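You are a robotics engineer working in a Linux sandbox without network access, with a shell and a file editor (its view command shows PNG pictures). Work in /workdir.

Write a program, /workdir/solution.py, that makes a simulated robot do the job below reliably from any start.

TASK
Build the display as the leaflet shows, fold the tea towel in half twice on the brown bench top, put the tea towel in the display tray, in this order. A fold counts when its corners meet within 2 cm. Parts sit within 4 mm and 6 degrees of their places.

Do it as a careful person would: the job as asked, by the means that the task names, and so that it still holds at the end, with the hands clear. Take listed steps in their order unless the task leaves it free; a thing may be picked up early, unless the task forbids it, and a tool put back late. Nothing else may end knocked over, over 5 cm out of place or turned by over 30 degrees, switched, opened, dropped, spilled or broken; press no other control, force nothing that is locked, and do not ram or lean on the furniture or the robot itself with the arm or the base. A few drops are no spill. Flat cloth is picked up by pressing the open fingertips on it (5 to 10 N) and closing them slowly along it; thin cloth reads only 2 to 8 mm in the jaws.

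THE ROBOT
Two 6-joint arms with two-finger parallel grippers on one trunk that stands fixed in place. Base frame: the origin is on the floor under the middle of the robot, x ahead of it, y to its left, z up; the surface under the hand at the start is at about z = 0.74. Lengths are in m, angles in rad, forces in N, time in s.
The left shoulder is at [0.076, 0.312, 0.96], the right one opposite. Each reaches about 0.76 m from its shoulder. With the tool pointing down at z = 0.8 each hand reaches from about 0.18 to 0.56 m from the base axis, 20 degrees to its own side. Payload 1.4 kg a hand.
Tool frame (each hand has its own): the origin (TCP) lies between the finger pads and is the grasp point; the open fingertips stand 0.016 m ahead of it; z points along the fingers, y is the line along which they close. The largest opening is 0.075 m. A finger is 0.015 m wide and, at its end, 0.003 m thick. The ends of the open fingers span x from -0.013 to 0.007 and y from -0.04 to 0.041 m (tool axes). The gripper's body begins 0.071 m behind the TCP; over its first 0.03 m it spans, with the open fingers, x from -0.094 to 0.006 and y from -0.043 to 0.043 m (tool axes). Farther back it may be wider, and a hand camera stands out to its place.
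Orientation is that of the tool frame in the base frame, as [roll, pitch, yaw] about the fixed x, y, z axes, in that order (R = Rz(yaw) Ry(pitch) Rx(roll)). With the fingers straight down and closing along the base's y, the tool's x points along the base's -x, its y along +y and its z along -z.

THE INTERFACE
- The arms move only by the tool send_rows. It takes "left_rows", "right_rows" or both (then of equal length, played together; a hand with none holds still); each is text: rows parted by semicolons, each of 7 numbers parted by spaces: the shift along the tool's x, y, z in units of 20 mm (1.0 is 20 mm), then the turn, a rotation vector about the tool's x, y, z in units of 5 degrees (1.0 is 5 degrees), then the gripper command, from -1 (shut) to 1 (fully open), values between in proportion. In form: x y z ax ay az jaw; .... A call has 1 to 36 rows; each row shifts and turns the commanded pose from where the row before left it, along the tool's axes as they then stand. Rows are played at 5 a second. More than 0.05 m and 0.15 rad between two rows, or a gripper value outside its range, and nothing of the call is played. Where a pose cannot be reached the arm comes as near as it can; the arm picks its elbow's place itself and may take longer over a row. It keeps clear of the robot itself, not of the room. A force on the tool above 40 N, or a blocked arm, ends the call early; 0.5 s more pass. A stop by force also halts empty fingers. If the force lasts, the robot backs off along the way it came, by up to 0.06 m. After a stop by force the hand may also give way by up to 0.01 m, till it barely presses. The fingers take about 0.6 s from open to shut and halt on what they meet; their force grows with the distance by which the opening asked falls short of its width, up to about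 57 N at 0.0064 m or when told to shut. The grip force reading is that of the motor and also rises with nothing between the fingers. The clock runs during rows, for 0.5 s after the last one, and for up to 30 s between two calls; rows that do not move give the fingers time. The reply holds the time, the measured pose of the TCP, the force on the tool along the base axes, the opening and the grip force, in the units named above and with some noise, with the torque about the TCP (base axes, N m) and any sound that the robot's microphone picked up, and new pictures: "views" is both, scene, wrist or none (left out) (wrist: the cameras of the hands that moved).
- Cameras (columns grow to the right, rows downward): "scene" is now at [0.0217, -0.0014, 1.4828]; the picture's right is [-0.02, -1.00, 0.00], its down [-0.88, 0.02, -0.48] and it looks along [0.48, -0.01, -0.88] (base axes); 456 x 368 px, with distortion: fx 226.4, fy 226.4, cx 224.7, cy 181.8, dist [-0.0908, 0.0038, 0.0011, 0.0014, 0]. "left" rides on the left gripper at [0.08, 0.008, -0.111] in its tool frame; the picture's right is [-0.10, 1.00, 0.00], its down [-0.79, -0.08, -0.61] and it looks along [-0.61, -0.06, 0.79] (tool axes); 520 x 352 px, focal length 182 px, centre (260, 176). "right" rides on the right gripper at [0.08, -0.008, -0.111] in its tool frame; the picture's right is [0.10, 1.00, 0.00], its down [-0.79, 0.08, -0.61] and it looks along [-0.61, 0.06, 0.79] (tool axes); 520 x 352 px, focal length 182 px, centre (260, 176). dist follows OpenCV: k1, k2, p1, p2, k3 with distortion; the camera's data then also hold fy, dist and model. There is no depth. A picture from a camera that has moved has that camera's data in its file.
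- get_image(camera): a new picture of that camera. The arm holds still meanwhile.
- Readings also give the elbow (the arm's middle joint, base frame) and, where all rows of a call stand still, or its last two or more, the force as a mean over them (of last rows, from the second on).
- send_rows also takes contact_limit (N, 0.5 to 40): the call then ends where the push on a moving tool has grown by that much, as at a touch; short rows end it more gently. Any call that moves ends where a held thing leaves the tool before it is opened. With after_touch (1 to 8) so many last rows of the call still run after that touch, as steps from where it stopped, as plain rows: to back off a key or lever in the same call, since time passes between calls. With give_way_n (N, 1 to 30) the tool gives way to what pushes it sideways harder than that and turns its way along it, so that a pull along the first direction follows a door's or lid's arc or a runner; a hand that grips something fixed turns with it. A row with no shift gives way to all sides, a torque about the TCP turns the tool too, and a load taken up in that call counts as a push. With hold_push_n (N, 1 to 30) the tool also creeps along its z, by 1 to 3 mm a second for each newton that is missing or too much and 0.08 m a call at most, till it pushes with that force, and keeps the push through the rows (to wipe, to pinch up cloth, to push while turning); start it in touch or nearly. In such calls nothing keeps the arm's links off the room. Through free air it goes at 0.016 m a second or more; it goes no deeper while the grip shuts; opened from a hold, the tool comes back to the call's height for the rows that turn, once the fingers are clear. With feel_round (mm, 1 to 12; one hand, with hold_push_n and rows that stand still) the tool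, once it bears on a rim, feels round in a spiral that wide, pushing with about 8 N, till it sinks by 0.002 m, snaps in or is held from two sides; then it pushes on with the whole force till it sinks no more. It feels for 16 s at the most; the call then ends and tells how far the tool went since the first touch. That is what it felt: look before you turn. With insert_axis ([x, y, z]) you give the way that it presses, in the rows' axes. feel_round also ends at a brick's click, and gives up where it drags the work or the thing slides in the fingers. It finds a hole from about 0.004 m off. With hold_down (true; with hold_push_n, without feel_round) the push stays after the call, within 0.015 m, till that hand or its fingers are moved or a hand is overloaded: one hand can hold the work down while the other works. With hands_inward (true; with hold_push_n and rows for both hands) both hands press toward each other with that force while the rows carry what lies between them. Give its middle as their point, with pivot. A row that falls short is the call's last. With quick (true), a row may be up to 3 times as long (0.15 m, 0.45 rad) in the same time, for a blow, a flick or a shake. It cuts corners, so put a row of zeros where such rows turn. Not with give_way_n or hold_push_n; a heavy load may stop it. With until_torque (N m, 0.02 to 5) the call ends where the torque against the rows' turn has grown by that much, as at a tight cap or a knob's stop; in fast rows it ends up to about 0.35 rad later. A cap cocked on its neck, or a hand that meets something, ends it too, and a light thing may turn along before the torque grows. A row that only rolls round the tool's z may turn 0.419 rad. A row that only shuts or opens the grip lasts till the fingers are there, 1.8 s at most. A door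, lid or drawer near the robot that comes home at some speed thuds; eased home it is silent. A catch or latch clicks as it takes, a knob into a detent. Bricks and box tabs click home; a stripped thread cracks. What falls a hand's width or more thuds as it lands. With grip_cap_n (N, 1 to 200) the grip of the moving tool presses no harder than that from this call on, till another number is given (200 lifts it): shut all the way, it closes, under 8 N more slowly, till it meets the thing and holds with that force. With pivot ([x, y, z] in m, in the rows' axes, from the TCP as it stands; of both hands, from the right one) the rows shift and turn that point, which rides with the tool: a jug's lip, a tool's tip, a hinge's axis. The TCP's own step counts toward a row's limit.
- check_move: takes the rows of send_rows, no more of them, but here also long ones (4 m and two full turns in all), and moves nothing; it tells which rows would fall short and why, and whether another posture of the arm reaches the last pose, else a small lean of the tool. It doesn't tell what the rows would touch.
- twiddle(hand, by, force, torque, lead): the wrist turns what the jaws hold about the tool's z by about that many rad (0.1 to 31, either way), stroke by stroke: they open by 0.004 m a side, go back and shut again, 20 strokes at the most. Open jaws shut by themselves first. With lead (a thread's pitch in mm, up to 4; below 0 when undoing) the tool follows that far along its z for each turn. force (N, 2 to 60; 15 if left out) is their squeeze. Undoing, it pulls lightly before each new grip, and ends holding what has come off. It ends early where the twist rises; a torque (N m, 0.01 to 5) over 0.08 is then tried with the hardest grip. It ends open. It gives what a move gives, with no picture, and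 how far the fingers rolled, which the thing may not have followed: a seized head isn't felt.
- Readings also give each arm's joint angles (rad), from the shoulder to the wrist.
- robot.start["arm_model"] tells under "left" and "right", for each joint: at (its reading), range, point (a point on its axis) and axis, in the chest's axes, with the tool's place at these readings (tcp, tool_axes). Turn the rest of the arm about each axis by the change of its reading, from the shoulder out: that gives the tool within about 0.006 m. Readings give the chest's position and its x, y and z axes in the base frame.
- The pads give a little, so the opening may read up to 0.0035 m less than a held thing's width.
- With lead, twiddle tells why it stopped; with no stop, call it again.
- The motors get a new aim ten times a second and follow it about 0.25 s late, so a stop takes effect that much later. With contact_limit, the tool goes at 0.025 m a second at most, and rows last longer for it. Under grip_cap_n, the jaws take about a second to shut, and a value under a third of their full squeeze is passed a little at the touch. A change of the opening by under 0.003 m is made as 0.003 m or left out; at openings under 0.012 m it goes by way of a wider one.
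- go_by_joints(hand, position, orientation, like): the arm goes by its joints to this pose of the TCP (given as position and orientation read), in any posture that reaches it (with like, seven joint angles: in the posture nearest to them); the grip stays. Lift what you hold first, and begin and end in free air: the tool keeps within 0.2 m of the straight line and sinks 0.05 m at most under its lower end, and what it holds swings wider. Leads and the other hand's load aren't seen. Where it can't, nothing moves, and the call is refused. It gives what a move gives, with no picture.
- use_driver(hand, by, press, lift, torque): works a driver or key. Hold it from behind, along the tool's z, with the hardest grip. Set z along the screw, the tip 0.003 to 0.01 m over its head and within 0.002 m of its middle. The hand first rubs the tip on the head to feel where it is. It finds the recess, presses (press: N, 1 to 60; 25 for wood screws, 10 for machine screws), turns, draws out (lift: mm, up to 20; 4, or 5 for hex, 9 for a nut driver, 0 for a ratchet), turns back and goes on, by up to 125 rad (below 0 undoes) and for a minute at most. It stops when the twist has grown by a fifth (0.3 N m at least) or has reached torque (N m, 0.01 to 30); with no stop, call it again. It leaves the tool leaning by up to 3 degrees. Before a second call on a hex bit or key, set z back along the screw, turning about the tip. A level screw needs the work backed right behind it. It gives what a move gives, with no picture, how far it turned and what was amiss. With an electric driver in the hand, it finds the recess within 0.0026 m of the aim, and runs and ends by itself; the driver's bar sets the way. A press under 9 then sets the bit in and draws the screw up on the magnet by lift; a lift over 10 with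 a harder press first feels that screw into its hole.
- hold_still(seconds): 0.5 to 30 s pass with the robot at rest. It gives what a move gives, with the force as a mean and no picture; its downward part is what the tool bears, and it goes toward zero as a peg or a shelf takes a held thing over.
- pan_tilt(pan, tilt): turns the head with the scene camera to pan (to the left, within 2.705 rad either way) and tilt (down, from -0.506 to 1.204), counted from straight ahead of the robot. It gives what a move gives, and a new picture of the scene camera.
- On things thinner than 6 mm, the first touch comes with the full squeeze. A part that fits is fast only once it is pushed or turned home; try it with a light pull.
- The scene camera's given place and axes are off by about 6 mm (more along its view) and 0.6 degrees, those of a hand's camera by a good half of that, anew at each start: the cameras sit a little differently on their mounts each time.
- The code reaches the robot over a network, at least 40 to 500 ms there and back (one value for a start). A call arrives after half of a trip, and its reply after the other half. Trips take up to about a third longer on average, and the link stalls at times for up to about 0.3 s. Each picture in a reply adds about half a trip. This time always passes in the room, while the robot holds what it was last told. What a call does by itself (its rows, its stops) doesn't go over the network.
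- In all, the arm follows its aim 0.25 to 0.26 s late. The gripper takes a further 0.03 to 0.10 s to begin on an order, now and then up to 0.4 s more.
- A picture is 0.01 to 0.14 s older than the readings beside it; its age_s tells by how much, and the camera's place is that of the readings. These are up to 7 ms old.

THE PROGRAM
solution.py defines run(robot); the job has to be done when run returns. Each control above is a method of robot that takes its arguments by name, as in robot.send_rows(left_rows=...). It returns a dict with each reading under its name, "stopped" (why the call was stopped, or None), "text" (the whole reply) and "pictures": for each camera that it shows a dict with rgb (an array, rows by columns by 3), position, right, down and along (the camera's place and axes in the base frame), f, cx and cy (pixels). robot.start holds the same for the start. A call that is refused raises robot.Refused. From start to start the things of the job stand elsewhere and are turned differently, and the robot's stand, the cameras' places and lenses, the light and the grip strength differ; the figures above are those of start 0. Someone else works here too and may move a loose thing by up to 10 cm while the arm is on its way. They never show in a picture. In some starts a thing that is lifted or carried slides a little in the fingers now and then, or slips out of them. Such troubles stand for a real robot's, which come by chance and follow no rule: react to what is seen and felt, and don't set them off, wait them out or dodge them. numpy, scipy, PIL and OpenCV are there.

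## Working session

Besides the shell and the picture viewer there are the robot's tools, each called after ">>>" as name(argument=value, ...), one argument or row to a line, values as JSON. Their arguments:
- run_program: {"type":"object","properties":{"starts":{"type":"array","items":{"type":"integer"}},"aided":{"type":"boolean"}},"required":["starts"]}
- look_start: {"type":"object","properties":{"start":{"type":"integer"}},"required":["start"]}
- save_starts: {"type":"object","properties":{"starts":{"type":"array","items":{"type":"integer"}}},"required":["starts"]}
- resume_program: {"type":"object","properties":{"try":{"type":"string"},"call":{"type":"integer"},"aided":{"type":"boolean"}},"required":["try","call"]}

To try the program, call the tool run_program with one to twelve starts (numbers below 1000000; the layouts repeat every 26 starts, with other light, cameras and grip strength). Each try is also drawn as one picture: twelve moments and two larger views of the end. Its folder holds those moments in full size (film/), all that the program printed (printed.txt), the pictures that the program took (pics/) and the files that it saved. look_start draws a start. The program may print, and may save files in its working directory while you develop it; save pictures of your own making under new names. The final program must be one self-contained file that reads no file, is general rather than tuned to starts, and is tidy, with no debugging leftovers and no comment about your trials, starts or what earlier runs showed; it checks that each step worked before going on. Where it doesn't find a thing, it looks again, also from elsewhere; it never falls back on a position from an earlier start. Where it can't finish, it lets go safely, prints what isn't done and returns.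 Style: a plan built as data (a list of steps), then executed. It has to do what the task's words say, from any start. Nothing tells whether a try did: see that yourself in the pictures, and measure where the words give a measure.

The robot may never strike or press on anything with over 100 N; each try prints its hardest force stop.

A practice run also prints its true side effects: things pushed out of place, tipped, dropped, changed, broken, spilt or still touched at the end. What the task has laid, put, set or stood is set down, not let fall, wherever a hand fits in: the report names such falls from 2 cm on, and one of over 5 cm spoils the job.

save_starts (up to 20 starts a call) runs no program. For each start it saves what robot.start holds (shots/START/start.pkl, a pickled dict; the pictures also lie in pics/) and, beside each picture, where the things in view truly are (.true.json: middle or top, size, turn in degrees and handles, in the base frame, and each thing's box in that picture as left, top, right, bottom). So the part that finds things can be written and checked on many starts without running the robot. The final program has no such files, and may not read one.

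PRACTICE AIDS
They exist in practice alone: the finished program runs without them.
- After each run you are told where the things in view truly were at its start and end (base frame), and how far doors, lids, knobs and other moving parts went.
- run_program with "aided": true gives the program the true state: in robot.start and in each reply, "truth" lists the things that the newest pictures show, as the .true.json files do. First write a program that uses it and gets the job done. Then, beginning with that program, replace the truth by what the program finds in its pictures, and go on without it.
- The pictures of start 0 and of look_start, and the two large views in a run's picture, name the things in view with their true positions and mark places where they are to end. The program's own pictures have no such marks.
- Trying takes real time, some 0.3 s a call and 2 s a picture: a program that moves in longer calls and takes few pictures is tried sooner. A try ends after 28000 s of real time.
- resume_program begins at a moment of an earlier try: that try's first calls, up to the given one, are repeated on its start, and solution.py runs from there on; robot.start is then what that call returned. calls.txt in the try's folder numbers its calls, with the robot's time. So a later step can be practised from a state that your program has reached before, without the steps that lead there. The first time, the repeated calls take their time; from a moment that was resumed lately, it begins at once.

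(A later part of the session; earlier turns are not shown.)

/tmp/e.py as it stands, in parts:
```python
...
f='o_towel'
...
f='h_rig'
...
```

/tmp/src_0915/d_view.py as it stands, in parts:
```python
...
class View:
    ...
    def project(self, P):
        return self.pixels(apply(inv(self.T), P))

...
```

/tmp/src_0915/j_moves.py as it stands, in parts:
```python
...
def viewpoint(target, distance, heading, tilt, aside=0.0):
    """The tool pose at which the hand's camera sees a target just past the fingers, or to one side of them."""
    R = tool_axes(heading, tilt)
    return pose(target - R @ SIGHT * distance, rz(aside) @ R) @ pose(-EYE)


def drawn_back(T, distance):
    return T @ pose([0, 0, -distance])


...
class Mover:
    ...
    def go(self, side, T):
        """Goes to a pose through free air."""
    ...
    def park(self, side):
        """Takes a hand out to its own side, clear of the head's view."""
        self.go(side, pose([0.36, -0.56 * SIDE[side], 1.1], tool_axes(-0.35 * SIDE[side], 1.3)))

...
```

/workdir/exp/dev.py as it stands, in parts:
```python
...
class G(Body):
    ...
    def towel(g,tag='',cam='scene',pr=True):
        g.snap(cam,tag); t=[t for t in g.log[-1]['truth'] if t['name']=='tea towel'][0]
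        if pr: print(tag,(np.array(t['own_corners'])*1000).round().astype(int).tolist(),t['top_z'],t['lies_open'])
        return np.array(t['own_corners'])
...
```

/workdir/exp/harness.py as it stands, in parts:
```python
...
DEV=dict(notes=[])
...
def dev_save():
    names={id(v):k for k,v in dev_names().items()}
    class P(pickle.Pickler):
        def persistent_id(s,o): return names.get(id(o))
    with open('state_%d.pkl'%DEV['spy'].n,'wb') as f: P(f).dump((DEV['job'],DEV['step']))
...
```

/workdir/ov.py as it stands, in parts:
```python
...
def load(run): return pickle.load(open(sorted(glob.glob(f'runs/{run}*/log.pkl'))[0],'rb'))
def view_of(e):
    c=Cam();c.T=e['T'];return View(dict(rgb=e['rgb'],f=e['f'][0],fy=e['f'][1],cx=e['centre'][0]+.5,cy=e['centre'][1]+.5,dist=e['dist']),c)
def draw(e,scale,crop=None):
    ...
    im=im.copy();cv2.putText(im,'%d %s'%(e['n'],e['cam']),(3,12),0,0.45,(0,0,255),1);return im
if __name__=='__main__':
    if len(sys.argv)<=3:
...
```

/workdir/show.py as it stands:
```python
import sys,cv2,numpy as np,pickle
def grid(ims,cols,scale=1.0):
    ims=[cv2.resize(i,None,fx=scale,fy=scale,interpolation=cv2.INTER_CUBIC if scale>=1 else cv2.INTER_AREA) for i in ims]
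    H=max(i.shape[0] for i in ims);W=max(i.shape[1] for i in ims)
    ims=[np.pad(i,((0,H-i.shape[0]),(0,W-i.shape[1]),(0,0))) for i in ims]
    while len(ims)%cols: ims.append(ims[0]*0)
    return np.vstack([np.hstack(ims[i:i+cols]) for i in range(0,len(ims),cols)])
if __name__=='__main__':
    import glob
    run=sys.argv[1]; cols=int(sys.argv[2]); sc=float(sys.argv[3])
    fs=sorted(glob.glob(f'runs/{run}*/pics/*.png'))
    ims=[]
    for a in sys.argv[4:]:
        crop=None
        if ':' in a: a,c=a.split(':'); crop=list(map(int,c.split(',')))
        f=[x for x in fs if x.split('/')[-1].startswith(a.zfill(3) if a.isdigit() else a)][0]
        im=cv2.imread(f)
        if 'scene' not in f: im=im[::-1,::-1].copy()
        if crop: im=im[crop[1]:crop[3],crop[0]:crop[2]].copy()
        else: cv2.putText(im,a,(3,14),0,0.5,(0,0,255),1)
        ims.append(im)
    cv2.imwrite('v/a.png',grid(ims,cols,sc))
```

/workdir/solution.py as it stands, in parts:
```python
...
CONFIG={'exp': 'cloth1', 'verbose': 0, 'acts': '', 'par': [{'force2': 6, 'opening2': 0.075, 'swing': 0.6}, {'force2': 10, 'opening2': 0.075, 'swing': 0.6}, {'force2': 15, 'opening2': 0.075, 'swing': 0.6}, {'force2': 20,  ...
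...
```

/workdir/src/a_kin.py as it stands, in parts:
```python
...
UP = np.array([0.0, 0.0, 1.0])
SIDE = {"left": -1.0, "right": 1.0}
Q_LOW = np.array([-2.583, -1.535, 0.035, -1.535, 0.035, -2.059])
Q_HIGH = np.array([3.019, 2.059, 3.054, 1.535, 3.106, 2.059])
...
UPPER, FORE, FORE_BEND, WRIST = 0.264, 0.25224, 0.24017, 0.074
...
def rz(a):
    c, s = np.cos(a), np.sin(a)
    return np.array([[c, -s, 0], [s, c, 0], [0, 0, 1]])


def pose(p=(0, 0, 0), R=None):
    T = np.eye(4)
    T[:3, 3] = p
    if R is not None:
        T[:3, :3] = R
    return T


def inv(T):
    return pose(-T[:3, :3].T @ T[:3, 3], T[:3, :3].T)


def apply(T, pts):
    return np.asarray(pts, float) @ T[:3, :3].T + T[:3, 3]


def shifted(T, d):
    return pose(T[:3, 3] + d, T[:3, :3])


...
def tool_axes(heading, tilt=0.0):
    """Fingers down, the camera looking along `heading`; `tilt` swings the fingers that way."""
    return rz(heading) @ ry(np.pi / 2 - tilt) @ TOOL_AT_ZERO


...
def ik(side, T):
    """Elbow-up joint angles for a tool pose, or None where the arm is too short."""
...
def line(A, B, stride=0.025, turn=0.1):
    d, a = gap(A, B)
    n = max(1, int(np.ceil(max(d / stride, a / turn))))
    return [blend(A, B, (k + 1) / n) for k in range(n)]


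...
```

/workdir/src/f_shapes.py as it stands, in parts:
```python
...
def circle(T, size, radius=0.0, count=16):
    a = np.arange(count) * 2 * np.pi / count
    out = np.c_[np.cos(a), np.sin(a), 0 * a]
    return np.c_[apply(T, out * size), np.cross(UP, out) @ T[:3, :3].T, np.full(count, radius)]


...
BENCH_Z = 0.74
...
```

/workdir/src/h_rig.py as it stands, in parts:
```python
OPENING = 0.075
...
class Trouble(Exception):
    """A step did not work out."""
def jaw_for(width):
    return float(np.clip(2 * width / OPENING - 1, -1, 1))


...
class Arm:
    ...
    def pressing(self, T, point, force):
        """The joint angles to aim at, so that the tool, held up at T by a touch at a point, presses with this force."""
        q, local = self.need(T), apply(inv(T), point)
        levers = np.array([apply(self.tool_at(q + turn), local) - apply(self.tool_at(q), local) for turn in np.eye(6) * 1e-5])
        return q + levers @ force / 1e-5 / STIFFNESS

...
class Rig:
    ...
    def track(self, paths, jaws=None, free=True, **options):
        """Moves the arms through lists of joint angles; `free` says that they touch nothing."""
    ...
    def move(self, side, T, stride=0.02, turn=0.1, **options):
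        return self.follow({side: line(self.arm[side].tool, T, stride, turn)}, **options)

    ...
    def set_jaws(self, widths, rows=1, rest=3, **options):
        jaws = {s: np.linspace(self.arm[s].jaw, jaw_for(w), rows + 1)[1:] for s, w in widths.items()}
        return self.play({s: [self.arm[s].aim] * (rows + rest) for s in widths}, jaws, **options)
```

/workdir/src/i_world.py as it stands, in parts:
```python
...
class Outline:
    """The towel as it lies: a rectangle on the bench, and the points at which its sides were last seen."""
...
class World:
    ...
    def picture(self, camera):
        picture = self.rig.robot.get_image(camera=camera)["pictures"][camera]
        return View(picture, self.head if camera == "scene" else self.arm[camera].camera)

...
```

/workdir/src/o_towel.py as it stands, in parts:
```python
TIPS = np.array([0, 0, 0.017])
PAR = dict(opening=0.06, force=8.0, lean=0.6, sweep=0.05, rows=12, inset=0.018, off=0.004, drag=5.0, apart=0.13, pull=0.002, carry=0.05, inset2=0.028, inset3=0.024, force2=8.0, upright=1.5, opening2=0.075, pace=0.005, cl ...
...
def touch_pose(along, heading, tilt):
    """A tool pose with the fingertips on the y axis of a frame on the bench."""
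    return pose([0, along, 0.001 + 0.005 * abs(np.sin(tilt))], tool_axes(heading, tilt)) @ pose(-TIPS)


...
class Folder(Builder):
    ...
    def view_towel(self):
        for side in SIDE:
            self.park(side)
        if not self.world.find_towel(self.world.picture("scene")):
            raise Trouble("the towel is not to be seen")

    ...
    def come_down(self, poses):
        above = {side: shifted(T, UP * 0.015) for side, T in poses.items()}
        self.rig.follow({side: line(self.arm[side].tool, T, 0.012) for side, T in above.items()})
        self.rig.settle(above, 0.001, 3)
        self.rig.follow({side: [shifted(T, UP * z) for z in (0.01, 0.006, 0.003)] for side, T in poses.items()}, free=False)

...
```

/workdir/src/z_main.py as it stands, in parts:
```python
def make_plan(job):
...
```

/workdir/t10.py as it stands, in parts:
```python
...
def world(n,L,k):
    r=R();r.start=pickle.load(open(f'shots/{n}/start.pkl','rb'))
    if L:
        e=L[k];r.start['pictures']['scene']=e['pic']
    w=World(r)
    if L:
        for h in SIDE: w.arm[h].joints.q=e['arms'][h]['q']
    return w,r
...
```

```bash
cd /workdir && cat > exp/under.py <<'E'
PAR.update(inset4=0.018,still=1.0,lead=1.5,force4=8.0,force5=6.0,tilt4=0.15,shift=0.0,top=1.3,mid=0.7,true=1,over=0.015,bulge=0.012)
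def towel_truth():
    t=[t for t in DEV['spy'].truth if t['name']=='tea towel']
    return (np.array(t[0]['own_corners']),t[0]) if t else (None,None)
def snap(job,tag,F,cams=('left',)):
    for c in cams:
        job.world.picture(c);DEV['extra']=None;DEV['notes'].append((1,tag,F,F))
def knead(job,side,place,width,force,lead):
    arm=job.arm[side]
    for _ in range(5):
        n=1+int(abs(arm.width-width)/PAR['pace'])
        widths=np.r_[[arm.width]*3,np.linspace(arm.width,width,n+1)[1:],[width]*2]
        push=[-UP*force*min(1,(k+1)/3)+lead*(k>=3) for k in range(len(widths))]
        jaws=[arm.jaw]*3+[jaw_for(w) for w in widths[3:]]
        if job.rig.track({side:[arm.pressing(place(w),apply(place(w),TIPS),f) for w,f in zip(widths,push)]},{side:jaws},free=False): return
        arm.jaw,arm.aim_known=jaw_for(arm.width-0.002),True
def underfold(job):
    job.view_towel();w=job.world;towel=w.towel;side='left';way=1;loose=-way;arm=job.arm[side]
    A=towel.T@pose([0,way*towel.size[1]/2,0],rz(way*np.pi/2))
    C,t=towel_truth();K=np.array(t['corners']);held=np.argsort(-C[:,1])[:2];low=np.argsort(C[:,1])[:2]
    cA=apply(inv(A),C[held]).mean(0);print(' A',(cA*1000).round(),(towel.size*1000).round(),end='')
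    if PAR['true']: A=A@pose([cA[0],cA[1]-loose*0.078,0])
    L=0.46-PAR['inset4']
    def G(width,tilt=PAR['tilt4']): return pose([-PAR['inset4'],loose*(PAR['shift']+PAR['still']*(OPENING-width)/2),0],rz(0))@touch_pose(0,0,tilt)
    B=pose([max(0.27,w.front+0.03)+0.23,0.2,BENCH_Z])
    job.rig.set_jaws({side:OPENING})
    job.go(side,shifted(A@G(OPENING),UP*0.05));snap(job,'hover',A)
    job.come_down({side:A@G(OPENING)});snap(job,'down',A)
    knead(job,side,lambda wd:A@G(wd),0.0,PAR['force4'],A[:3,1]*loose*PAR['lead']*PAR['still']);snap(job,'shut',A);print(' w%.1f'%(arm.width*1000),end='')
    at=lambda x,z,tilt,y=0:B@pose([x,y+loose*PAR['shift'],z],tool_axes(0,tilt))@pose(-TIPS)
    S=A@G(0);top,mid=PAR['top'],PAR['mid'];o=0.23+PAR['over'];ye=loose*PAR['still']*OPENING/2;e=PAR['bulge']
    def legs(stops):
        for tag,T,stride in stops:
            if not job.rig.move(side,T,stride,0.08,free=False): raise Trouble('stopped')
            if tag: snap(job,tag,B)
    legs([(None,shifted(S,UP*0.03),0.008),('up',at(0.05,L+0.04,top),0.02),('hang',at(0.05,L+0.04,top),0.02),(None,at(0.03,L+0.012,top),0.012),('touch',at(-0.055,L-0.03,top),0.012),
          ('laid',at(-o,L-o+0.015,mid),0.012)])
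    w.picture('scene');C,t=towel_truth();cB=apply(inv(B),C[low]).mean(0);print(' B',(cB*1000).round(),end='')
    if PAR['true']: B=B@pose([cB[0],cB[1]-loose*0.078,0])
    legs([('back',at(-0.085,0.07+e,0.4,ye*0.7),0.012),('near',shifted(B@G(0),UP*0.015),0.008)])
    job.come_down({side:B@G(0)});snap(job,'landed',B)
    knead(job,side,lambda wd:B@G(wd),OPENING,PAR['force5'],-B[:3,1]*loose*PAR['lead']*PAR['still']);snap(job,'open',B)
    job.rig.move(side,drawn_back(arm.tool,0.05),0.01,free=False);snap(job,'off',B)
    job.go(side,viewpoint(apply(B,[-0.1,0,0]),0.3,0,0.5));snap(job,'end',B)
    w.towel=Outline(B@pose([-0.115,0,0],rz(loose*np.pi/2)),(0.16,0.23));job.folds=2
def report(job,tag):
    for s in SIDE: job.park(s)
    v=job.world.picture('scene')
    C,t=towel_truth()
    d=lambda a,b:'(%d,%d)'%tuple((C[a]-C[b])[:2]*1000)
    worst=max(np.linalg.norm(C[a]-C[b]) for a,b in (((0,1),(3,2)) if tag in ('F1','R') else product(range(4),range(4))))
    print(' ',DEV['spy'].n,tag,'W%d'%(worst*1000),d(0,1),d(3,2),*([d(0,3),d(1,2)] if tag in('F2','T') else []),'top %d'%(t['top_z']*1000-740),t['lies_open'])
    return worst
def experiment(job):
    n=int(re.findall(r'start(\d+)',os.getcwd())[0]);V=CONFIG.get('par',[{}]);V=V[n//26%len(V)];PAR.update(V);print(V)
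    try: towel_steps(job)
    finally: job.rig.robot.pan_tilt(pan=2.6,tilt=-0.5)
def towel_steps(job):
    plan=make_plan(job)[:12]+[('under',underfold,job)]
    for k,(name,f,*a) in enumerate(plan):
        if 4<=k<=9 or k<DEV['step']: continue
        DEV['step']=k;dev_save()
        f(*a)
        tag={11:'F1',12:'F2'}.get(k)
        if tag and report(job,tag)>0.04: return
    DEV['step']=13;dev_save()
E
cat > t42.py <<'E'
from lib import *
def ease(side,T):
    q=ik(side,T)
    return -1 if q is None else min((q-Q_LOW).min(),(Q_HIGH-q).min(),0.5*(q[2]-FORE_BEND-0.15))
for X in (0.5,0.53,0.56,0.61):
  B=pose([X,0.2,0.74]);at=lambda x,z,tilt,y=0:B@pose([x,y,z],tool_axes(0,tilt))@pose(-TIPS)
  for n,(x,z) in dict(top=(0.05,0.482),mid=(-0.245,0.21),back=(-0.085,0.08),land=(-0.018,0)).items():
    print(X,n,' '.join('%5.2f'%ease('left',at(x,z,t,-0.03)) for t in (0,0.15,0.3,0.45,0.7,1.0,1.3,1.57)))
S=pose([0.4,0.3,0.79],tool_axes(np.pi/2,0.15));B=pose([0.53,0.2,0.74])
print([round(ease('left',T),2) for T in line(S,at(0.05,0.482,1.3),0.05,0.3)])
E
python3 t42.py; cat mk.py
```

```text
0.5 top -1.00 -1.00 -1.00 -1.00 -1.00 -1.00  0.41  0.64
0.5 mid  0.27  0.37  0.47  0.57  0.69  0.49  0.28 -0.14
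0.5 back  0.56  0.66  0.76  0.85  0.69  0.40  0.07 -0.71
0.5 land  0.37  0.52  0.64  0.74  0.89  0.61 -0.07 -0.59
0.53 top -1.00 -1.00 -1.00 -1.00 -1.00 -1.00  0.34  0.59
0.53 mid  0.27  0.39  0.51  0.62  0.72  0.48  0.21 -0.12
0.53 back  0.46  0.58  0.69  0.78  0.80  0.51  0.14 -0.57
0.53 land  0.22  0.41  0.55  0.66  0.82  0.68  0.04 -0.47
0.56 top -1.00 -1.00 -1.00 -1.00 -1.00 -1.00  0.25  0.53
0.56 mid  0.25  0.39  0.53  0.66  0.76  0.49  0.20 -0.08
0.56 back  0.34  0.49  0.61  0.71  0.87  0.62  0.22 -0.45
0.56 land -1.00  0.27  0.44  0.58  0.75  0.76  0.13 -0.36
0.61 top -1.00 -1.00 -1.00 -1.00 -1.00 -1.00 -1.00  0.40
0.61 mid  0.19  0.36  0.53  0.70  0.87  0.56  0.25  0.02
0.61 back -1.00  0.29  0.45  0.58  0.76  0.82  0.34 -0.26
0.61 land -1.00 -1.00  0.21  0.40  0.61  0.77  0.30 -0.18
[np.float64(0.62), np.float64(0.71), np.float64(0.73), np.float64(0.69), np.float64(0.65), np.float64(0.61), np.float64(0.57), np.float64(0.52), np.float64(0.45), np.float64(0.37)]
import sys,glob
src=''.join(open(f).read() for f in sorted(glob.glob('/workdir/src/*.py')))
if sys.argv[1:]==['final']: out=src
else:
    cfg=eval('dict(%s)'%' '.join(sys.argv[1:]))
    out=src+'\nCONFIG=%r\n'%cfg+open('/workdir/exp/harness.py').read()+(open('/workdir/exp/%s.py'%cfg['exp']).read() if 'exp' in cfg else '')
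compile(out,'s','exec');open('/workdir/solution.py','w').write(out)
```

```bash
cd /workdir && sed -i 's/tilt4=0.15,shift=0.0,top=1.3/tilt4=0.25,shift=0.0,top=1.45/' exp/under.py && python3 mk.py "exp='under',verbose=0,acts='',par=[{},dict(still=0.0),dict(force4=14.0,force5=3.0),dict(still=0.0,force4=14.0,force5=10.0),dict(shift=0.012,inset4=0.025),dict(tilt4=0.0,force5=10.0)]"
```

```text
(no output)
```

>>> run_program(
  starts=[0,26,52,78,104,130],
  aided=true,
)

```text
start 0: the program ran to its end; ended at 262 s after 131 calls; force stops 0; side effects: none; picture: runs/034_start0/film.png
truly, at the start (base frame, m): display tray middle [0.516, -0.34, 0.754], turned -53.0 degrees; sign post middle [0.56, 0.523, 0.799], turned 166.0 degrees; sign post middle [0.549, 0.48, 0.799], turned 166.0 degrees; dark green sign middle [0.363, 0.565, 0.765], turned 139.0 degrees; cream label block middle [0.317, 0.4, 0.763], turned -12.0 degrees; little woven hoop middle [0.534, 0.417, 0.788], turned -104.0 degrees; tea towel middle [0.445, 0.11, 0.741], its own corners [[0.279, -0.123, 0.741], [0.596, -0.127, 0.745], [0.604, 0.335, 0.741], [0.287, 0.338, 0.741]], 100% lying open; brown bench top top [0.63, 0.1, 0.74], turned -90.0 degrees; display tray top [0.506, -0.348, 0.745], turned -53.0 degrees; post block middle [0.546, 0.465, 0.751], turned -104.0 degrees
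truly, at the end (base frame, m): display tray middle [0.44, -0.381, 0.754], turned -87.0 degrees; sign post middle [0.56, 0.523, 0.799], turned 166.0 degrees; sign post middle [0.549, 0.48, 0.799], turned 166.0 degrees; dark green sign middle [0.363, 0.565, 0.765], turned 139.0 degrees; cream label block middle [0.317, 0.4, 0.763], turned -12.0 degrees; little woven hoop middle [0.534, 0.417, 0.788], turned -104.0 degrees; tea towel middle [0.377, 0.247, 0.75], its own corners [[0.52, 0.284, 0.741], [0.459, 0.187, 0.741], [0.495, 0.192, 0.741], [0.45, 0.256, 0.743]], 28% lying open; brown bench top top [0.63, 0.1, 0.74], turned -90.0 degrees; post block middle [0.546, 0.465, 0.751], turned -104.0 degrees
{}
 [72 left]  86 F1 W9 (-5,-6) (2,-6) top 21 0.53
 A [-14. -69.   2.] [161. 470.] w4.3 B [-34. -40.   1.]  130 F2 W114 (61,96) (-44,64) (70,27) (-35,-5) top 37 0.28
calls 131 sim 262s real 440s

start 26: the program ran to its end; ended at 270 s after 113 calls; force stops 0; side effects: none; picture: runs/034_start26/film.png
truly, at the start (base frame, m): display tray middle [0.516, -0.34, 0.754], turned -53.0 degrees; sign post middle [0.56, 0.523, 0.799], turned 166.0 degrees; sign post middle [0.549, 0.48, 0.799], turned 166.0 degrees; dark green sign middle [0.363, 0.565, 0.765], turned 139.0 degrees; cream label block middle [0.317, 0.4, 0.763], turned -12.0 degrees; little woven hoop middle [0.534, 0.417, 0.788], turned -104.0 degrees; tea towel middle [0.445, 0.11, 0.741], its own corners [[0.279, -0.123, 0.741], [0.596, -0.127, 0.745], [0.604, 0.335, 0.741], [0.287, 0.338, 0.741]], 100% lying open; brown bench top top [0.63, 0.1, 0.74], turned -90.0 degrees; display tray top [0.506, -0.348, 0.745], turned -53.0 degrees; post block middle [0.546,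 0.465, 0.751], turned -104.0 degrees
truly, at the end (base frame, m): display tray middle [0.442, -0.387, 0.754], turned -86.0 degrees; sign post middle [0.56, 0.523, 0.799], turned 166.0 degrees; sign post middle [0.549, 0.48, 0.799], turned 166.0 degrees; dark green sign middle [0.363, 0.565, 0.765], turned 139.0 degrees; cream label block middle [0.317, 0.4, 0.763], turned -12.0 degrees; little woven hoop middle [0.534, 0.417, 0.788], turned -104.0 degrees; tea towel middle [0.337, 0.233, 0.752], its own corners [[0.474, 0.157, 0.744], [0.384, 0.137, 0.749], [0.445, 0.186, 0.75], [0.418, 0.186, 0.745]], 27% lying open; post block middle [0.546, 0.465, 0.751], turned -104.0 degrees
{'still': 0.0}
 [55 left]  69 F1 W9 (-5,-4) (1,-5) top 20 0.53
 A [-11. -68.   2.] [159. 467.] [80 left] [81 left] w3.6 B [-71. -27.   5.]  112 F2 W92 (89,19) (-27,0) (55,-28) (-61,-48) top 42 0.27
calls 113 sim 269s real 456s

start 52: the program ran to its end; ended at 262 s after 129 calls; force stops 0; side effects: none; picture: runs/034_start52/film.png
truly, at the start (base frame, m): display tray middle [0.516, -0.34, 0.754], turned -53.0 degrees; sign post middle [0.56, 0.523, 0.799], turned 166.0 degrees; sign post middle [0.549, 0.48, 0.799], turned 166.0 degrees; dark green sign middle [0.363, 0.565, 0.765], turned 139.0 degrees; cream label block middle [0.317, 0.4, 0.763], turned -12.0 degrees; little woven hoop middle [0.534, 0.417, 0.788], turned -104.0 degrees; tea towel middle [0.445, 0.11, 0.741], its own corners [[0.279, -0.123, 0.741], [0.596, -0.127, 0.745], [0.604, 0.335, 0.741], [0.287, 0.338, 0.741]], 100% lying open; brown bench top top [0.63, 0.1, 0.74], turned -90.0 degrees; display tray top [0.506, -0.348, 0.745], turned -53.0 degrees; post block middle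 [0.546, 0.465, 0.751], turned -104.0 degrees
truly, at the end (base frame, m): display tray middle [0.447, -0.402, 0.754], turned -86.0 degrees; sign post middle [0.56, 0.523, 0.799], turned 166.0 degrees; sign post middle [0.549, 0.48, 0.799], turned 166.0 degrees; dark green sign middle [0.363, 0.565, 0.765], turned 139.0 degrees; cream label block middle [0.317, 0.4, 0.763], turned -12.0 degrees; little woven hoop middle [0.534, 0.417, 0.788], turned -104.0 degrees; tea towel middle [0.396, 0.23, 0.747], its own corners [[0.516, 0.192, 0.743], [0.505, 0.183, 0.741], [0.512, 0.159, 0.741], [0.461, 0.252, 0.743]], 29% lying open; brown bench top top [0.63, 0.1, 0.74], turned -90.0 degrees; post block middle [0.546, 0.465, 0.751], turned -104.0 degrees
{'force4': 14.0, 'force5': 3.0}
 [71 left]  85 F1 W10 (-6,-5) (2,-5) top 21 0.53
 A [ -8. -67.   2.] [159. 467.] w4.6 B [-16. -54.   2.]  128 F2 W106 (11,9) (-50,93) (54,-60) (-7,23) top 26 0.29
calls 129 sim 262s real 437s

start 78: the program ran to its end; ended at 259 s after 113 calls; force stops 0; side effects: none; picture: runs/034_start78/film.png
truly, at the start (base frame, m): display tray middle [0.516, -0.34, 0.754], turned -53.0 degrees; sign post middle [0.56, 0.523, 0.799], turned 166.0 degrees; sign post middle [0.549, 0.48, 0.799], turned 166.0 degrees; dark green sign middle [0.363, 0.565, 0.765], turned 139.0 degrees; cream label block middle [0.317, 0.4, 0.763], turned -12.0 degrees; little woven hoop middle [0.534, 0.417, 0.788], turned -104.0 degrees; tea towel middle [0.445, 0.11, 0.741], its own corners [[0.279, -0.123, 0.741], [0.596, -0.127, 0.745], [0.604, 0.335, 0.741], [0.287, 0.338, 0.741]], 100% lying open; brown bench top top [0.63, 0.1, 0.74], turned -90.0 degrees; display tray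 top [0.506, -0.348, 0.745], turned -53.0 degrees; post block middle [0.546, 0.465, 0.751], turned -104.0 degrees
truly, at the end (base frame, m): display tray middle [0.44, -0.389, 0.754], turned -86.0 degrees; sign post middle [0.56, 0.523, 0.799], turned 166.0 degrees; sign post middle [0.549, 0.48, 0.799], turned 166.0 degrees; dark green sign middle [0.363, 0.565, 0.765], turned 139.0 degrees; cream label block middle [0.317, 0.4, 0.763], turned -12.0 degrees; little woven hoop middle [0.534, 0.417, 0.788], turned -104.0 degrees; tea towel middle [0.436, 0.241, 0.754], its own corners [[0.564, 0.195, 0.741], [0.513, 0.144, 0.741], [0.536, 0.204, 0.743], [0.428, 0.21, 0.756]], 22% lying open; post block middle [0.546, 0.465, 0.751], turned -104.0 degrees
{'still': 0.0, 'force4': 14.0, 'force5': 10.0}
 [54 left]  68 F1 W9 (-5,-5) (3,-6) top 21 0.52
 A [ -9. -68.   2.] [159. 467.] [81 left] w4.0 B [ 19. -23.   1.]  112 F2 W137 (50,51) (-108,6) (135,-14) (-23,-60) top 57 0.22
calls 113 sim 258s real 447s

start 104: the program ran to its end; ended at 299 s after 131 calls; force stops 0; side effects: none; picture: runs/034_start104/film.png
truly, at the start (base frame, m): display tray middle [0.516, -0.34, 0.754], turned -53.0 degrees; sign post middle [0.56, 0.523, 0.799], turned 166.0 degrees; sign post middle [0.549, 0.48, 0.799], turned 166.0 degrees; dark green sign middle [0.363, 0.565, 0.765], turned 139.0 degrees; cream label block middle [0.317, 0.4, 0.763], turned -12.0 degrees; little woven hoop middle [0.534, 0.417, 0.788], turned -104.0 degrees; tea towel middle [0.445, 0.11, 0.741], its own corners [[0.279, -0.123, 0.741], [0.596, -0.127, 0.745], [0.604, 0.335, 0.741], [0.287, 0.338, 0.741]], 100% lying open; brown bench top top [0.63, 0.1, 0.74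], turned -90.0 degrees; display tray top [0.506, -0.348, 0.745], turned -53.0 degrees; post block middle [0.546, 0.465, 0.751], turned -104.0 degrees
truly, at the end (base frame, m): display tray middle [0.443, -0.386, 0.754], turned -86.0 degrees; sign post middle [0.56, 0.523, 0.799], turned 166.0 degrees; sign post middle [0.549, 0.48, 0.799], turned 166.0 degrees; dark green sign middle [0.363, 0.565, 0.765], turned 139.0 degrees; cream label block middle [0.317, 0.4, 0.763], turned -12.0 degrees; little woven hoop middle [0.534, 0.417, 0.788], turned -104.0 degrees; tea towel middle [0.397, 0.235, 0.756], its own corners [[0.52, 0.26, 0.741], [0.491, 0.211, 0.741], [0.457, 0.28, 0.743], [0.32, 0.254, 0.755]], 25% lying open; brown bench top top [0.63, 0.1, 0.74], turned -90.0 degrees; post block middle [0.546, 0.465, 0.751], turned -104.0 degrees
{'shift': 0.012, 'inset4': 0.025}
  86 F1 W8 (-5,-4) (1,-5) top 21 0.53
 A [-10. -69.   2.] [159. 465.] w12.0 B [-24. -43.   1.]  130 F2 W200 (29,49) (-137,-26) (200,6) (33,-69) top 59 0.25
calls 131 sim 299s real 467s

start 130: the program ran to its end; ended at 328 s after 130 calls; force stops 0; side effects: none; picture: runs/034_start130/film.png
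truly, at the start (base frame, m): display tray middle [0.516, -0.34, 0.754], turned -53.0 degrees; sign post middle [0.56, 0.523, 0.799], turned 166.0 degrees; sign post middle [0.549, 0.48, 0.799], turned 166.0 degrees; dark green sign middle [0.363, 0.565, 0.765], turned 139.0 degrees; cream label block middle [0.317, 0.4, 0.763], turned -12.0 degrees; little woven hoop middle [0.534, 0.417, 0.788], turned -104.0 degrees; tea towel middle [0.445, 0.11, 0.741], its own corners [[0.279, -0.123, 0.741], [0.596, -0.127, 0.745], [0.604, 0.335, 0.741], [0.287, 0.338, 0.741]], 100% lying open; brown bench top top [0.63, 0.1, 0.74], turned -90.0 degrees; display tray top [0.506, -0.348, 0.745], turned -53.0 degrees; post block middle [0.546, 0.465, 0.751], turned -104.0 degrees
truly, at the end (base frame, m): display tray middle [0.446, -0.393, 0.754], turned -86.0 degrees; sign post middle [0.56, 0.523, 0.799], turned 166.0 degrees; sign post middle [0.549, 0.48, 0.799], turned 166.0 degrees; dark green sign middle [0.363, 0.565, 0.765], turned 139.0 degrees; cream label block middle [0.317, 0.4, 0.763], turned -12.0 degrees; little woven hoop middle [0.534, 0.417, 0.788], turned -104.0 degrees; tea towel middle [0.338, 0.234, 0.754], its own corners [[0.483, 0.182, 0.741], [0.374, 0.225, 0.741], [0.432, 0.189, 0.743], [0.398, 0.214, 0.742]], 24% lying open; brown bench top top [0.63, 0.1, 0.74], turned -90.0 degrees; post block middle [0.546, 0.465, 0.751], turned -104.0 degrees
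{'tilt4': 0.0, 'force5': 10.0}
 [71 left]  85 F1 W9 (-5,-5) (2,-5) top 20 0.53
 A [ -9. -68.   2.] [160. 467.] w3.9 B [-84. -31.   1.]  129 F2 W117 (108,-43) (-33,24) (84,-32) (-57,36) top 62 0.24
calls 130 sim 328s real 532s
```

```bash
cd /workdir && cat > t43.py <<'E'
from ov import *
os.environ['RAW']='1'
ims=[]
for r in sys.argv[1:]:
    L=[e for e in load(r) if e['notes'] and isinstance(e['notes'][-1],tuple)]
    for e in L:
        f,tag,cr,go=e['notes'][-1];F=inv(cr)
        t=[t for t in e['truth'] if t['name']=='tea towel'][0]
        print(r[4:],'%6s'%tag,(apply(F@e['tools']['left'][0],TIPS)*1000).round().astype(int),'|',*(apply(F,t['own_corners'])*1000).astype(int))
        if tag not in('up','hover'): ims+=[draw(e,0.8,(100,60,420,340))]
cv2.imwrite('v/a.png',grid(ims,6,1))
E
python3 t43.py 034_start52
```

```text
start52  hover [-19   0  54] | [-463  -69    1] [-457  -75    7] [  2 -77   2] [ -2 -78   1]
start52   down [-19   1   5] | [-463  -69    1] [-457  -75    7] [  2 -78   2] [ -2 -79   1]
start52   shut [-20 -20   3] | [-455  -62    1] [-448  -68    7] [  3 -55  12] [  0 -74   2]
start52     up [ 48   7 470] | [ 56 -47  23] [ 47 -57  31] [ 83  -1 484] [ 99  30 468]
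start52   hang [ 49   6 470] | [ 57 -42  22] [ 52 -54  30] [ 83  -1 484] [102  22 469]
start52  touch [-57  10 413] | [  3 -49   1] [ -7 -54   1] [-22   3 429] [ -8  36 413]
start52   laid [-242    3  218] | [ -9 -51   3] [-22 -57   1] [-202   -3  204] [-197    8  180]
start52   back [-89 -23  80] | [  6 -74   3] [ -6 -80   1] [-54 -33  54] [-56 -20  27]
start52   near [-17 -38  20] | [  6 -74   3] [ -5 -80   1] [  6 -71  12] [-39  -4   3]
start52 landed [-17 -38  11] | [  5 -74   1] [ -6 -80   1] [  7 -72   3] [-39  -4   3]
start52   open [-14   0   7] | [ 13 -34   3] [  2 -42   1] [ 10 -67   4] [-37  28   3]
start52    off [-25   2  54] | [ 16 -31   3] [  5 -40   1] [ 12 -64   1] [-38  28   3]
start52    end [-174    1  146] | [ 16 -31   3] [  5 -40   1] [ 12 -64   1] [-38  28   3]
```

View /workdir/v/a.png

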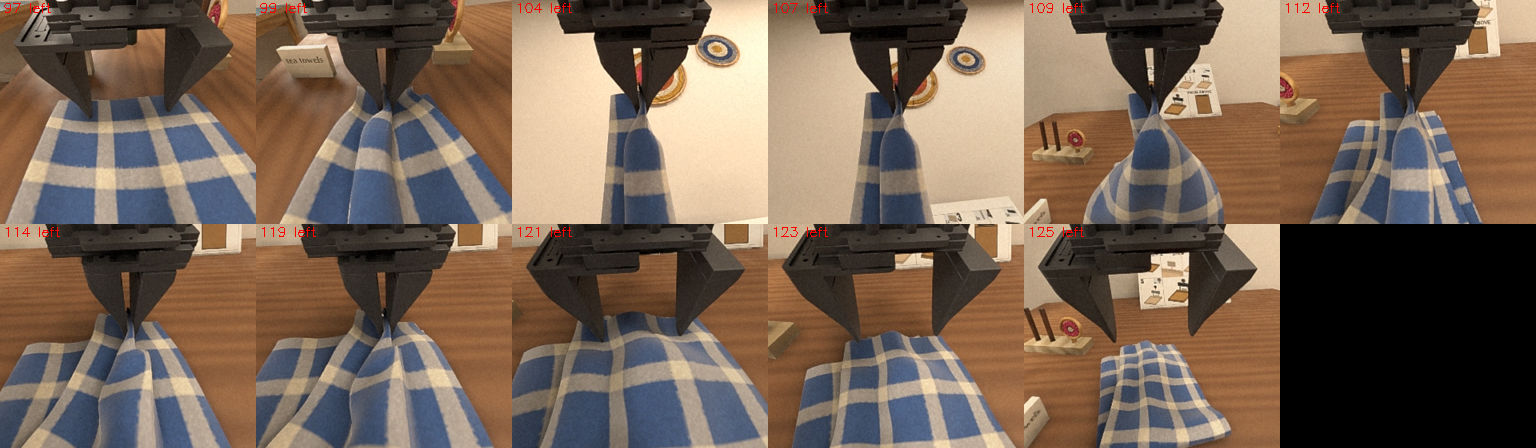

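View /workdir/runs/034_start52/film.png

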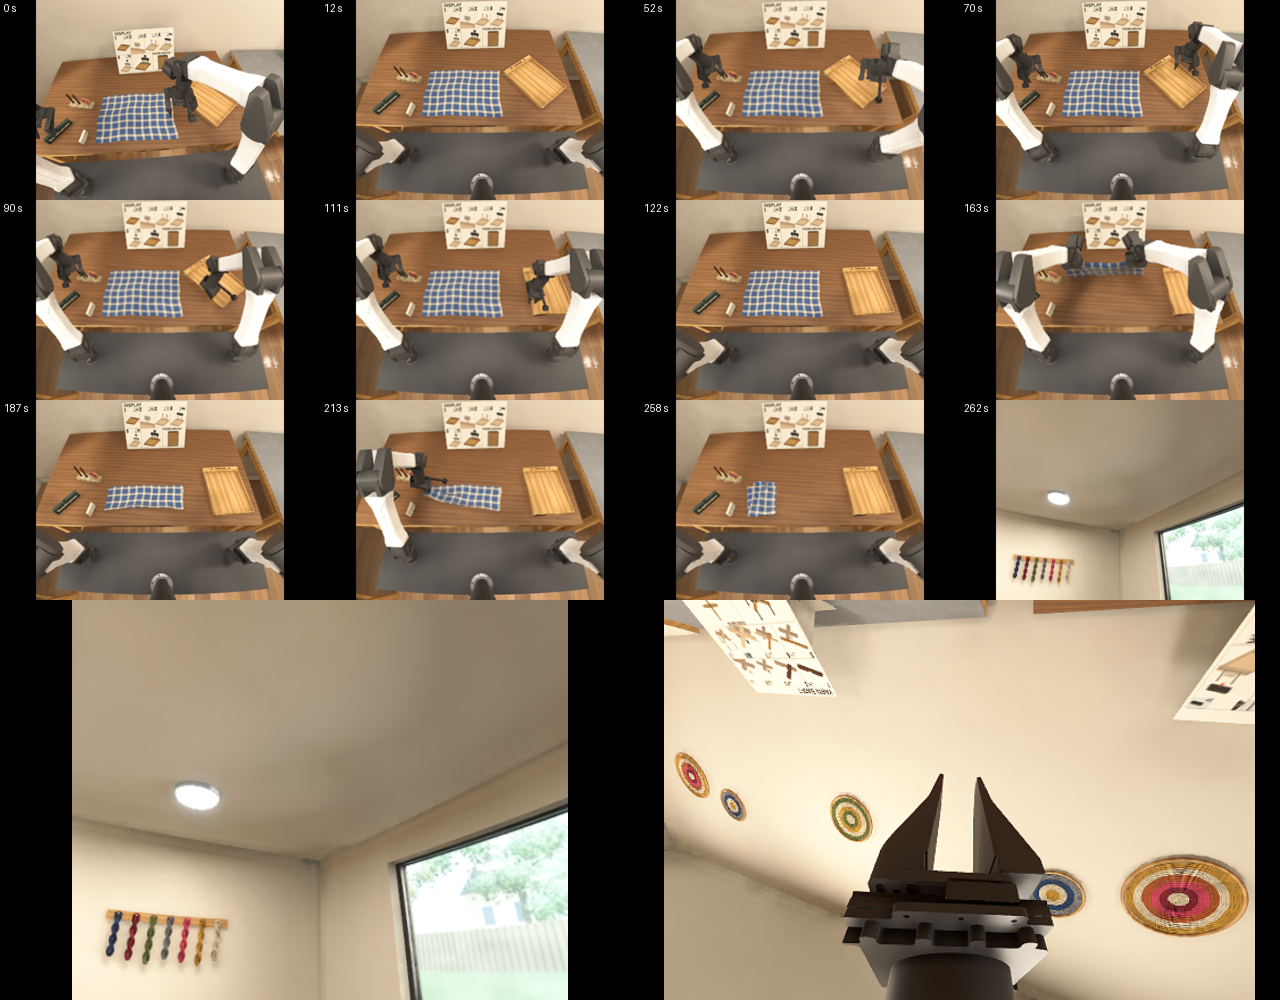

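```bash
cd /workdir && cat > t44.py <<'E'
from ov import *
os.environ['RAW']='1'
ims=[]
for r in sys.argv[1:]:
    L=[e for e in load(r) if e['notes'] and isinstance(e['notes'][-1],tuple) and e['notes'][-1][0]>=1]
    k=max(i for i,e in enumerate(L) if e['notes'][-1][1]=='down' and e['cam']=='left' and (i<2 or L[i-1]['notes'][-1][1]!='down'));L=L[k:]
    C0=None;out=[]
    for e in L:
        f,tag,cr,go=e['notes'][-1];F=inv(cr if tag in ('down','shut',0,1) else go)
        t=[t for t in e['truth'] if t['name']=='tea towel'][0];C=apply(F,t['own_corners'])*1000
        if C0 is None: C0=C;cam='right' if C[0,1]<0 else 'left'
        if e['cam']=='left' and tag in('shut',0): out.append('%s %s'%(tag,(np.abs(C0[:,0])-np.abs(C[:,0])).round()))
        if e['cam']=='left' and tag==1: out.append('hang %s'%(C[:,2]).round())
    print(r,*out)
    pick=lambda tag,cam:[e for e in L if e['notes'][-1][1]==tag and e['cam']==cam][0]
    for cam in ('left','right'):
      if cam==('left' if r[-3:]!='156' else 'right'):
        ims+=[draw(pick(t,cam),3,(205,150,315,270)) for t in ('shut',0,2,6)]
cv2.imwrite('v/a.png',grid(ims,4,1))
E
python3 t44.py 033_start0 033_start26 033_start104 033_start130 >/dev/null; python3 t44.py 033_start0 033_start26 033_start104 033_start130 | cut -c1-150; python3 t44.py 033_start52 033_start78 033_start156; grep -h "^{" runs/033_start{0,26,52,78,104,130,156}/printed.txt
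```

```text
033_start0 shut [28. 36. 40. 28.] 0 [33. 41. 40. 28.] hang [25. 46. 32. 27.]
033_start26 shut [31. 37. 31. 27.] 0 [34. 40. 36. 31.] hang [24. 42. 23. 18.]
033_start104 shut [23. 26. 39. 33.] 0 [31. 37. 44. 37.] hang [27. 43. 30. 23.]
033_start130 shut [26. 31. 50. 32.] 0 [31. 38. 51. 33.] hang [18. 43. 27. 22.]
033_start52 shut [33. 35. 39. 31.] 0 [37. 42. 39. 31.] hang [27. 46. 29. 23.]
033_start78 shut [22. 36. 35. 31.] 0 [34. 48. 36. 33.] hang [20. 44. 20. 17.]
033_start156 shut [27. 31. 36. 30.] 0 [32. 36. 38. 30.] hang [22. 45. 36. 28.]
{'force2': 6, 'opening2': 0.075, 'swing': 0.6}
{'force2': 10, 'opening2': 0.075, 'swing': 0.6}
{'force2': 15, 'opening2': 0.075, 'swing': 0.6}
{'force2': 20, 'opening2': 0.075, 'swing': 0.6}
{'force2': 6, 'opening2': 0.075, 'swing': 0.3}
{'force2': 10, 'opening2': 0.075, 'swing': 0.3}
{'force2': 15, 'opening2': 0.075, 'swing': 0.3}
```

View /workdir/v/a.png

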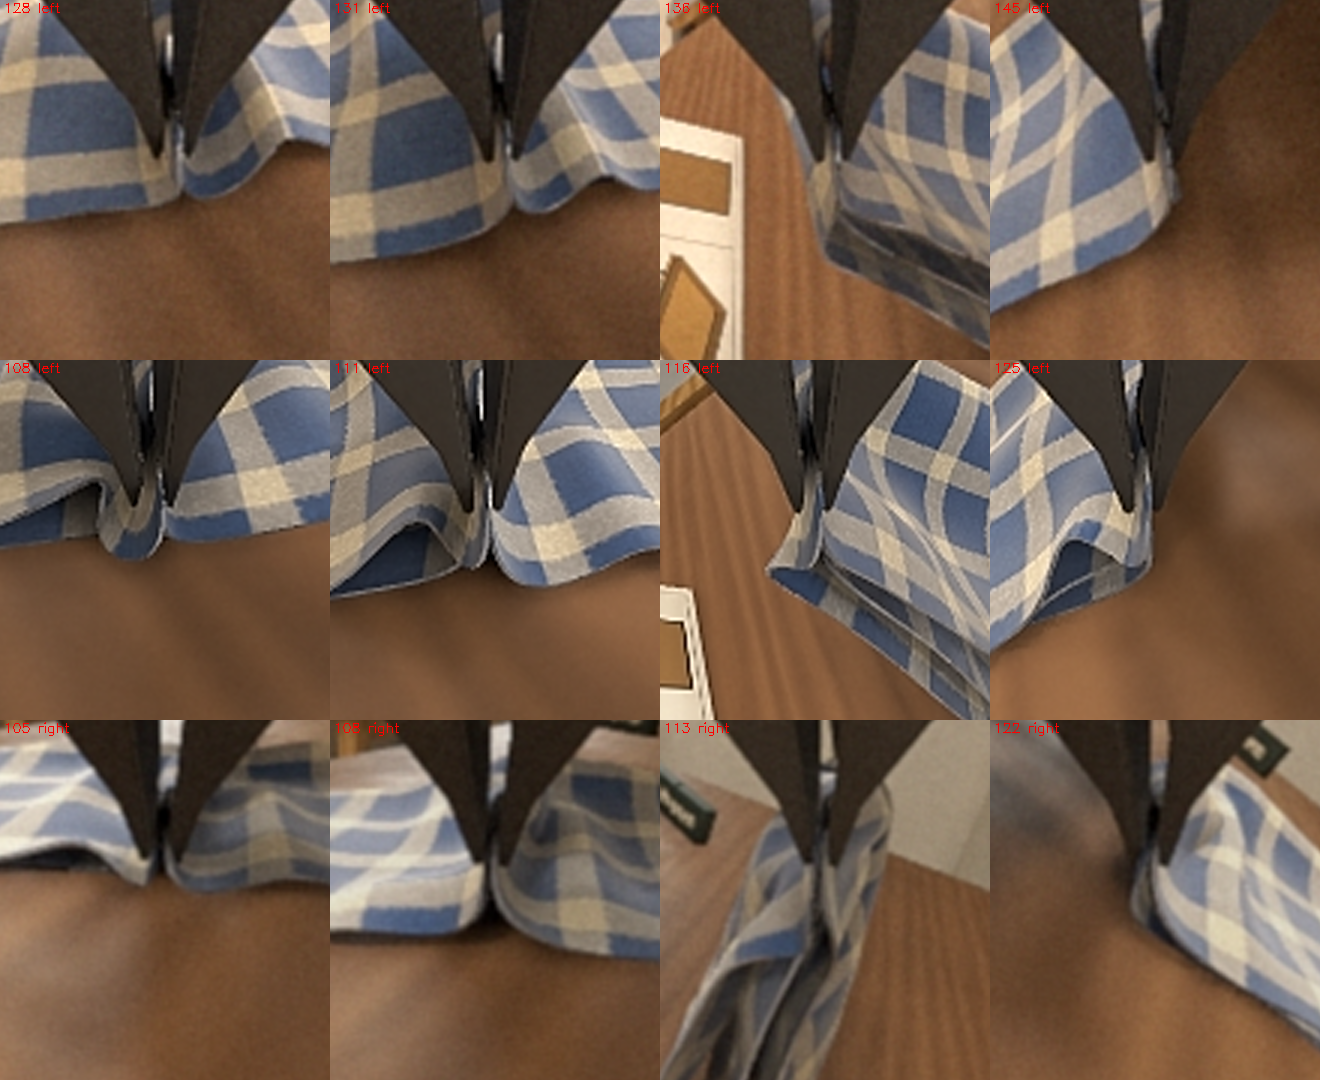

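```bash
cd /workdir && cat > t45.py <<'E'
from ov import *
def rect(e,cx,cy,hx,hy,cell=0.0012,z=0.744):
    v=view_of(e);xs=cx-np.arange(-hx,hx,cell);ys=cy-np.arange(-hy,hy,cell)
    P=np.stack(np.meshgrid(xs,ys,[z],indexing='ij'),-1)[:,:,0];uv=v.project(P).astype(np.float32)
    im=cv2.remap(e['rgb'][:,:,::-1],uv,None,cv2.INTER_CUBIC).copy()
    t=[t for t in e['truth'] if t['name']=='tea towel']
    for k,c in enumerate(t[0]['own_corners'] if t else []): cv2.circle(im,(int((cy+hy-c[1])/cell),int((cx+hx-c[0])/cell)),2,[(0,0,255),(0,255,0),(255,0,0),(0,255,255)][k],-1)
    cv2.putText(im,'%d %s'%(e['n'],e['cam']),(3,12),0,0.45,(0,0,255),1);return im
if __name__=='__main__':
  ims=[]
  for r in sys.argv[1:]:
    L=[e for e in load(r) if e['cam']=='scene' and e['truth']]
    L=[e for e in L if [t for t in e['truth'] if t['name']=='tea towel' and t['lies_open']<0.9]]
    for e in [L[0]]+L[-2:]:
        t=[t for t in e['truth'] if t['name']=='tea towel'][0];ims.append(rect(e,*t['centre'][:2],0.25,0.25))
  cv2.imwrite('v/a.png',grid(ims,3,1))
E
python3 t45.py 033_start52 033_start156
```

```text
(no output)
```

View /workdir/v/a.png

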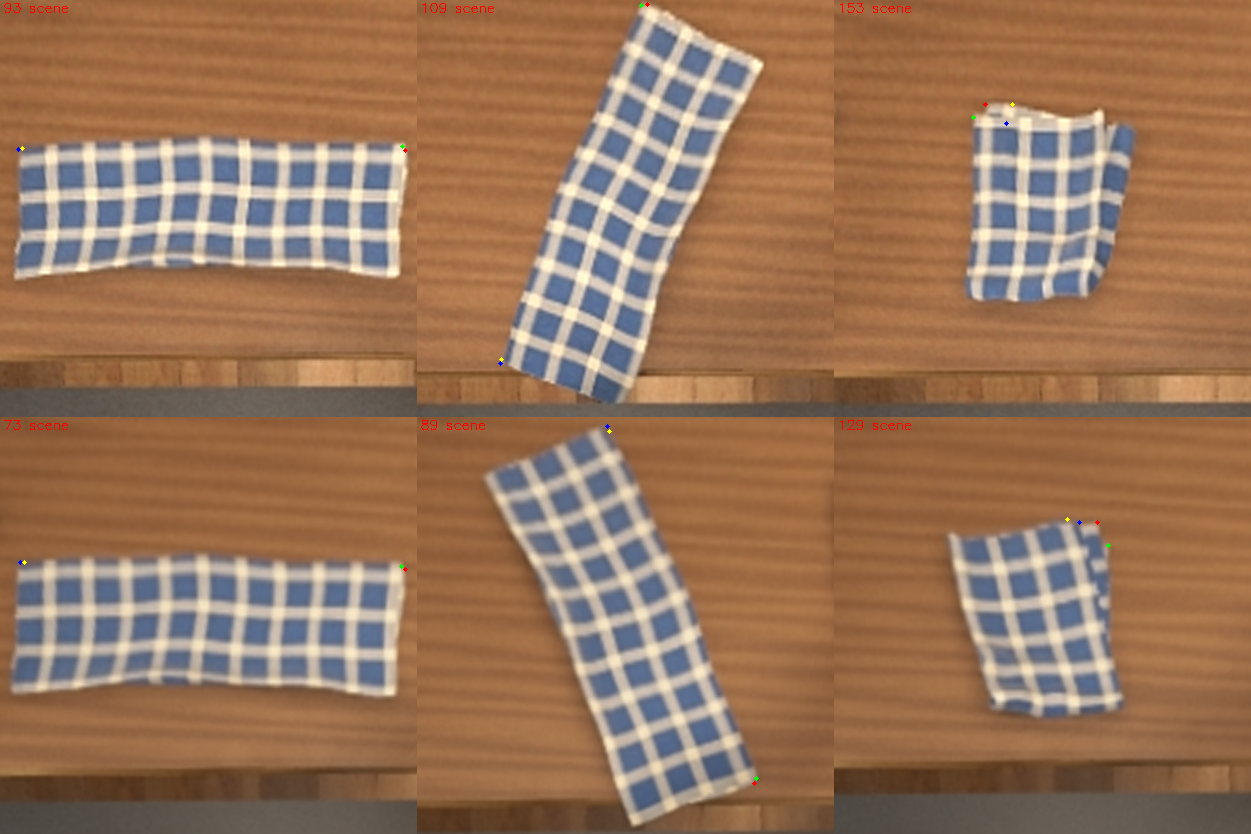

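```bash
cd /workdir && cat > t46.py <<'E'
from t45 import *
ims=[]
for r in sys.argv[1:]:
    L=[e for e in load(r) if e['cam']=='scene' and e['truth']]
    F=[e for e in L if [t for t in e['truth'] if t['name']=='tea towel' and t['lies_open']>0.9]]
    S=[e for e in L if [t for t in e['truth'] if t['name']=='tea towel' and t['lies_open']<0.9]]
    for e in (F[-1],S[0]):
        t=[t for t in e['truth'] if t['name']=='tea towel'][0];ims.append(rect(e,*t['centre'][:2],0.19,0.26,0.001));print(t['corners'],t['top_z'])
cv2.imwrite('v/a.png',grid(ims,2,1))
E
python3 t46.py 033_start52 032_start2; ls runs | grep 030
```

```text
[[0.279, -0.123, 0.741], [0.596, -0.127, 0.745], [0.604, 0.335, 0.741], [0.287, 0.338, 0.741]] 0.745
[[0.32, -0.131, 0.748], [0.479, -0.14, 0.747], [0.476, 0.321, 0.742], [0.319, 0.326, 0.744]] 0.76
[[0.279, -0.323, 0.741], [0.596, -0.327, 0.745], [0.604, 0.135, 0.741], [0.287, 0.138, 0.741]] 0.745
[[0.32, -0.315, 0.749], [0.478, -0.323, 0.747], [0.476, 0.137, 0.743], [0.321, 0.142, 0.752]] 0.76
030_start0
030_start14
030_start20
030_start3
030_start5
030_start7
```

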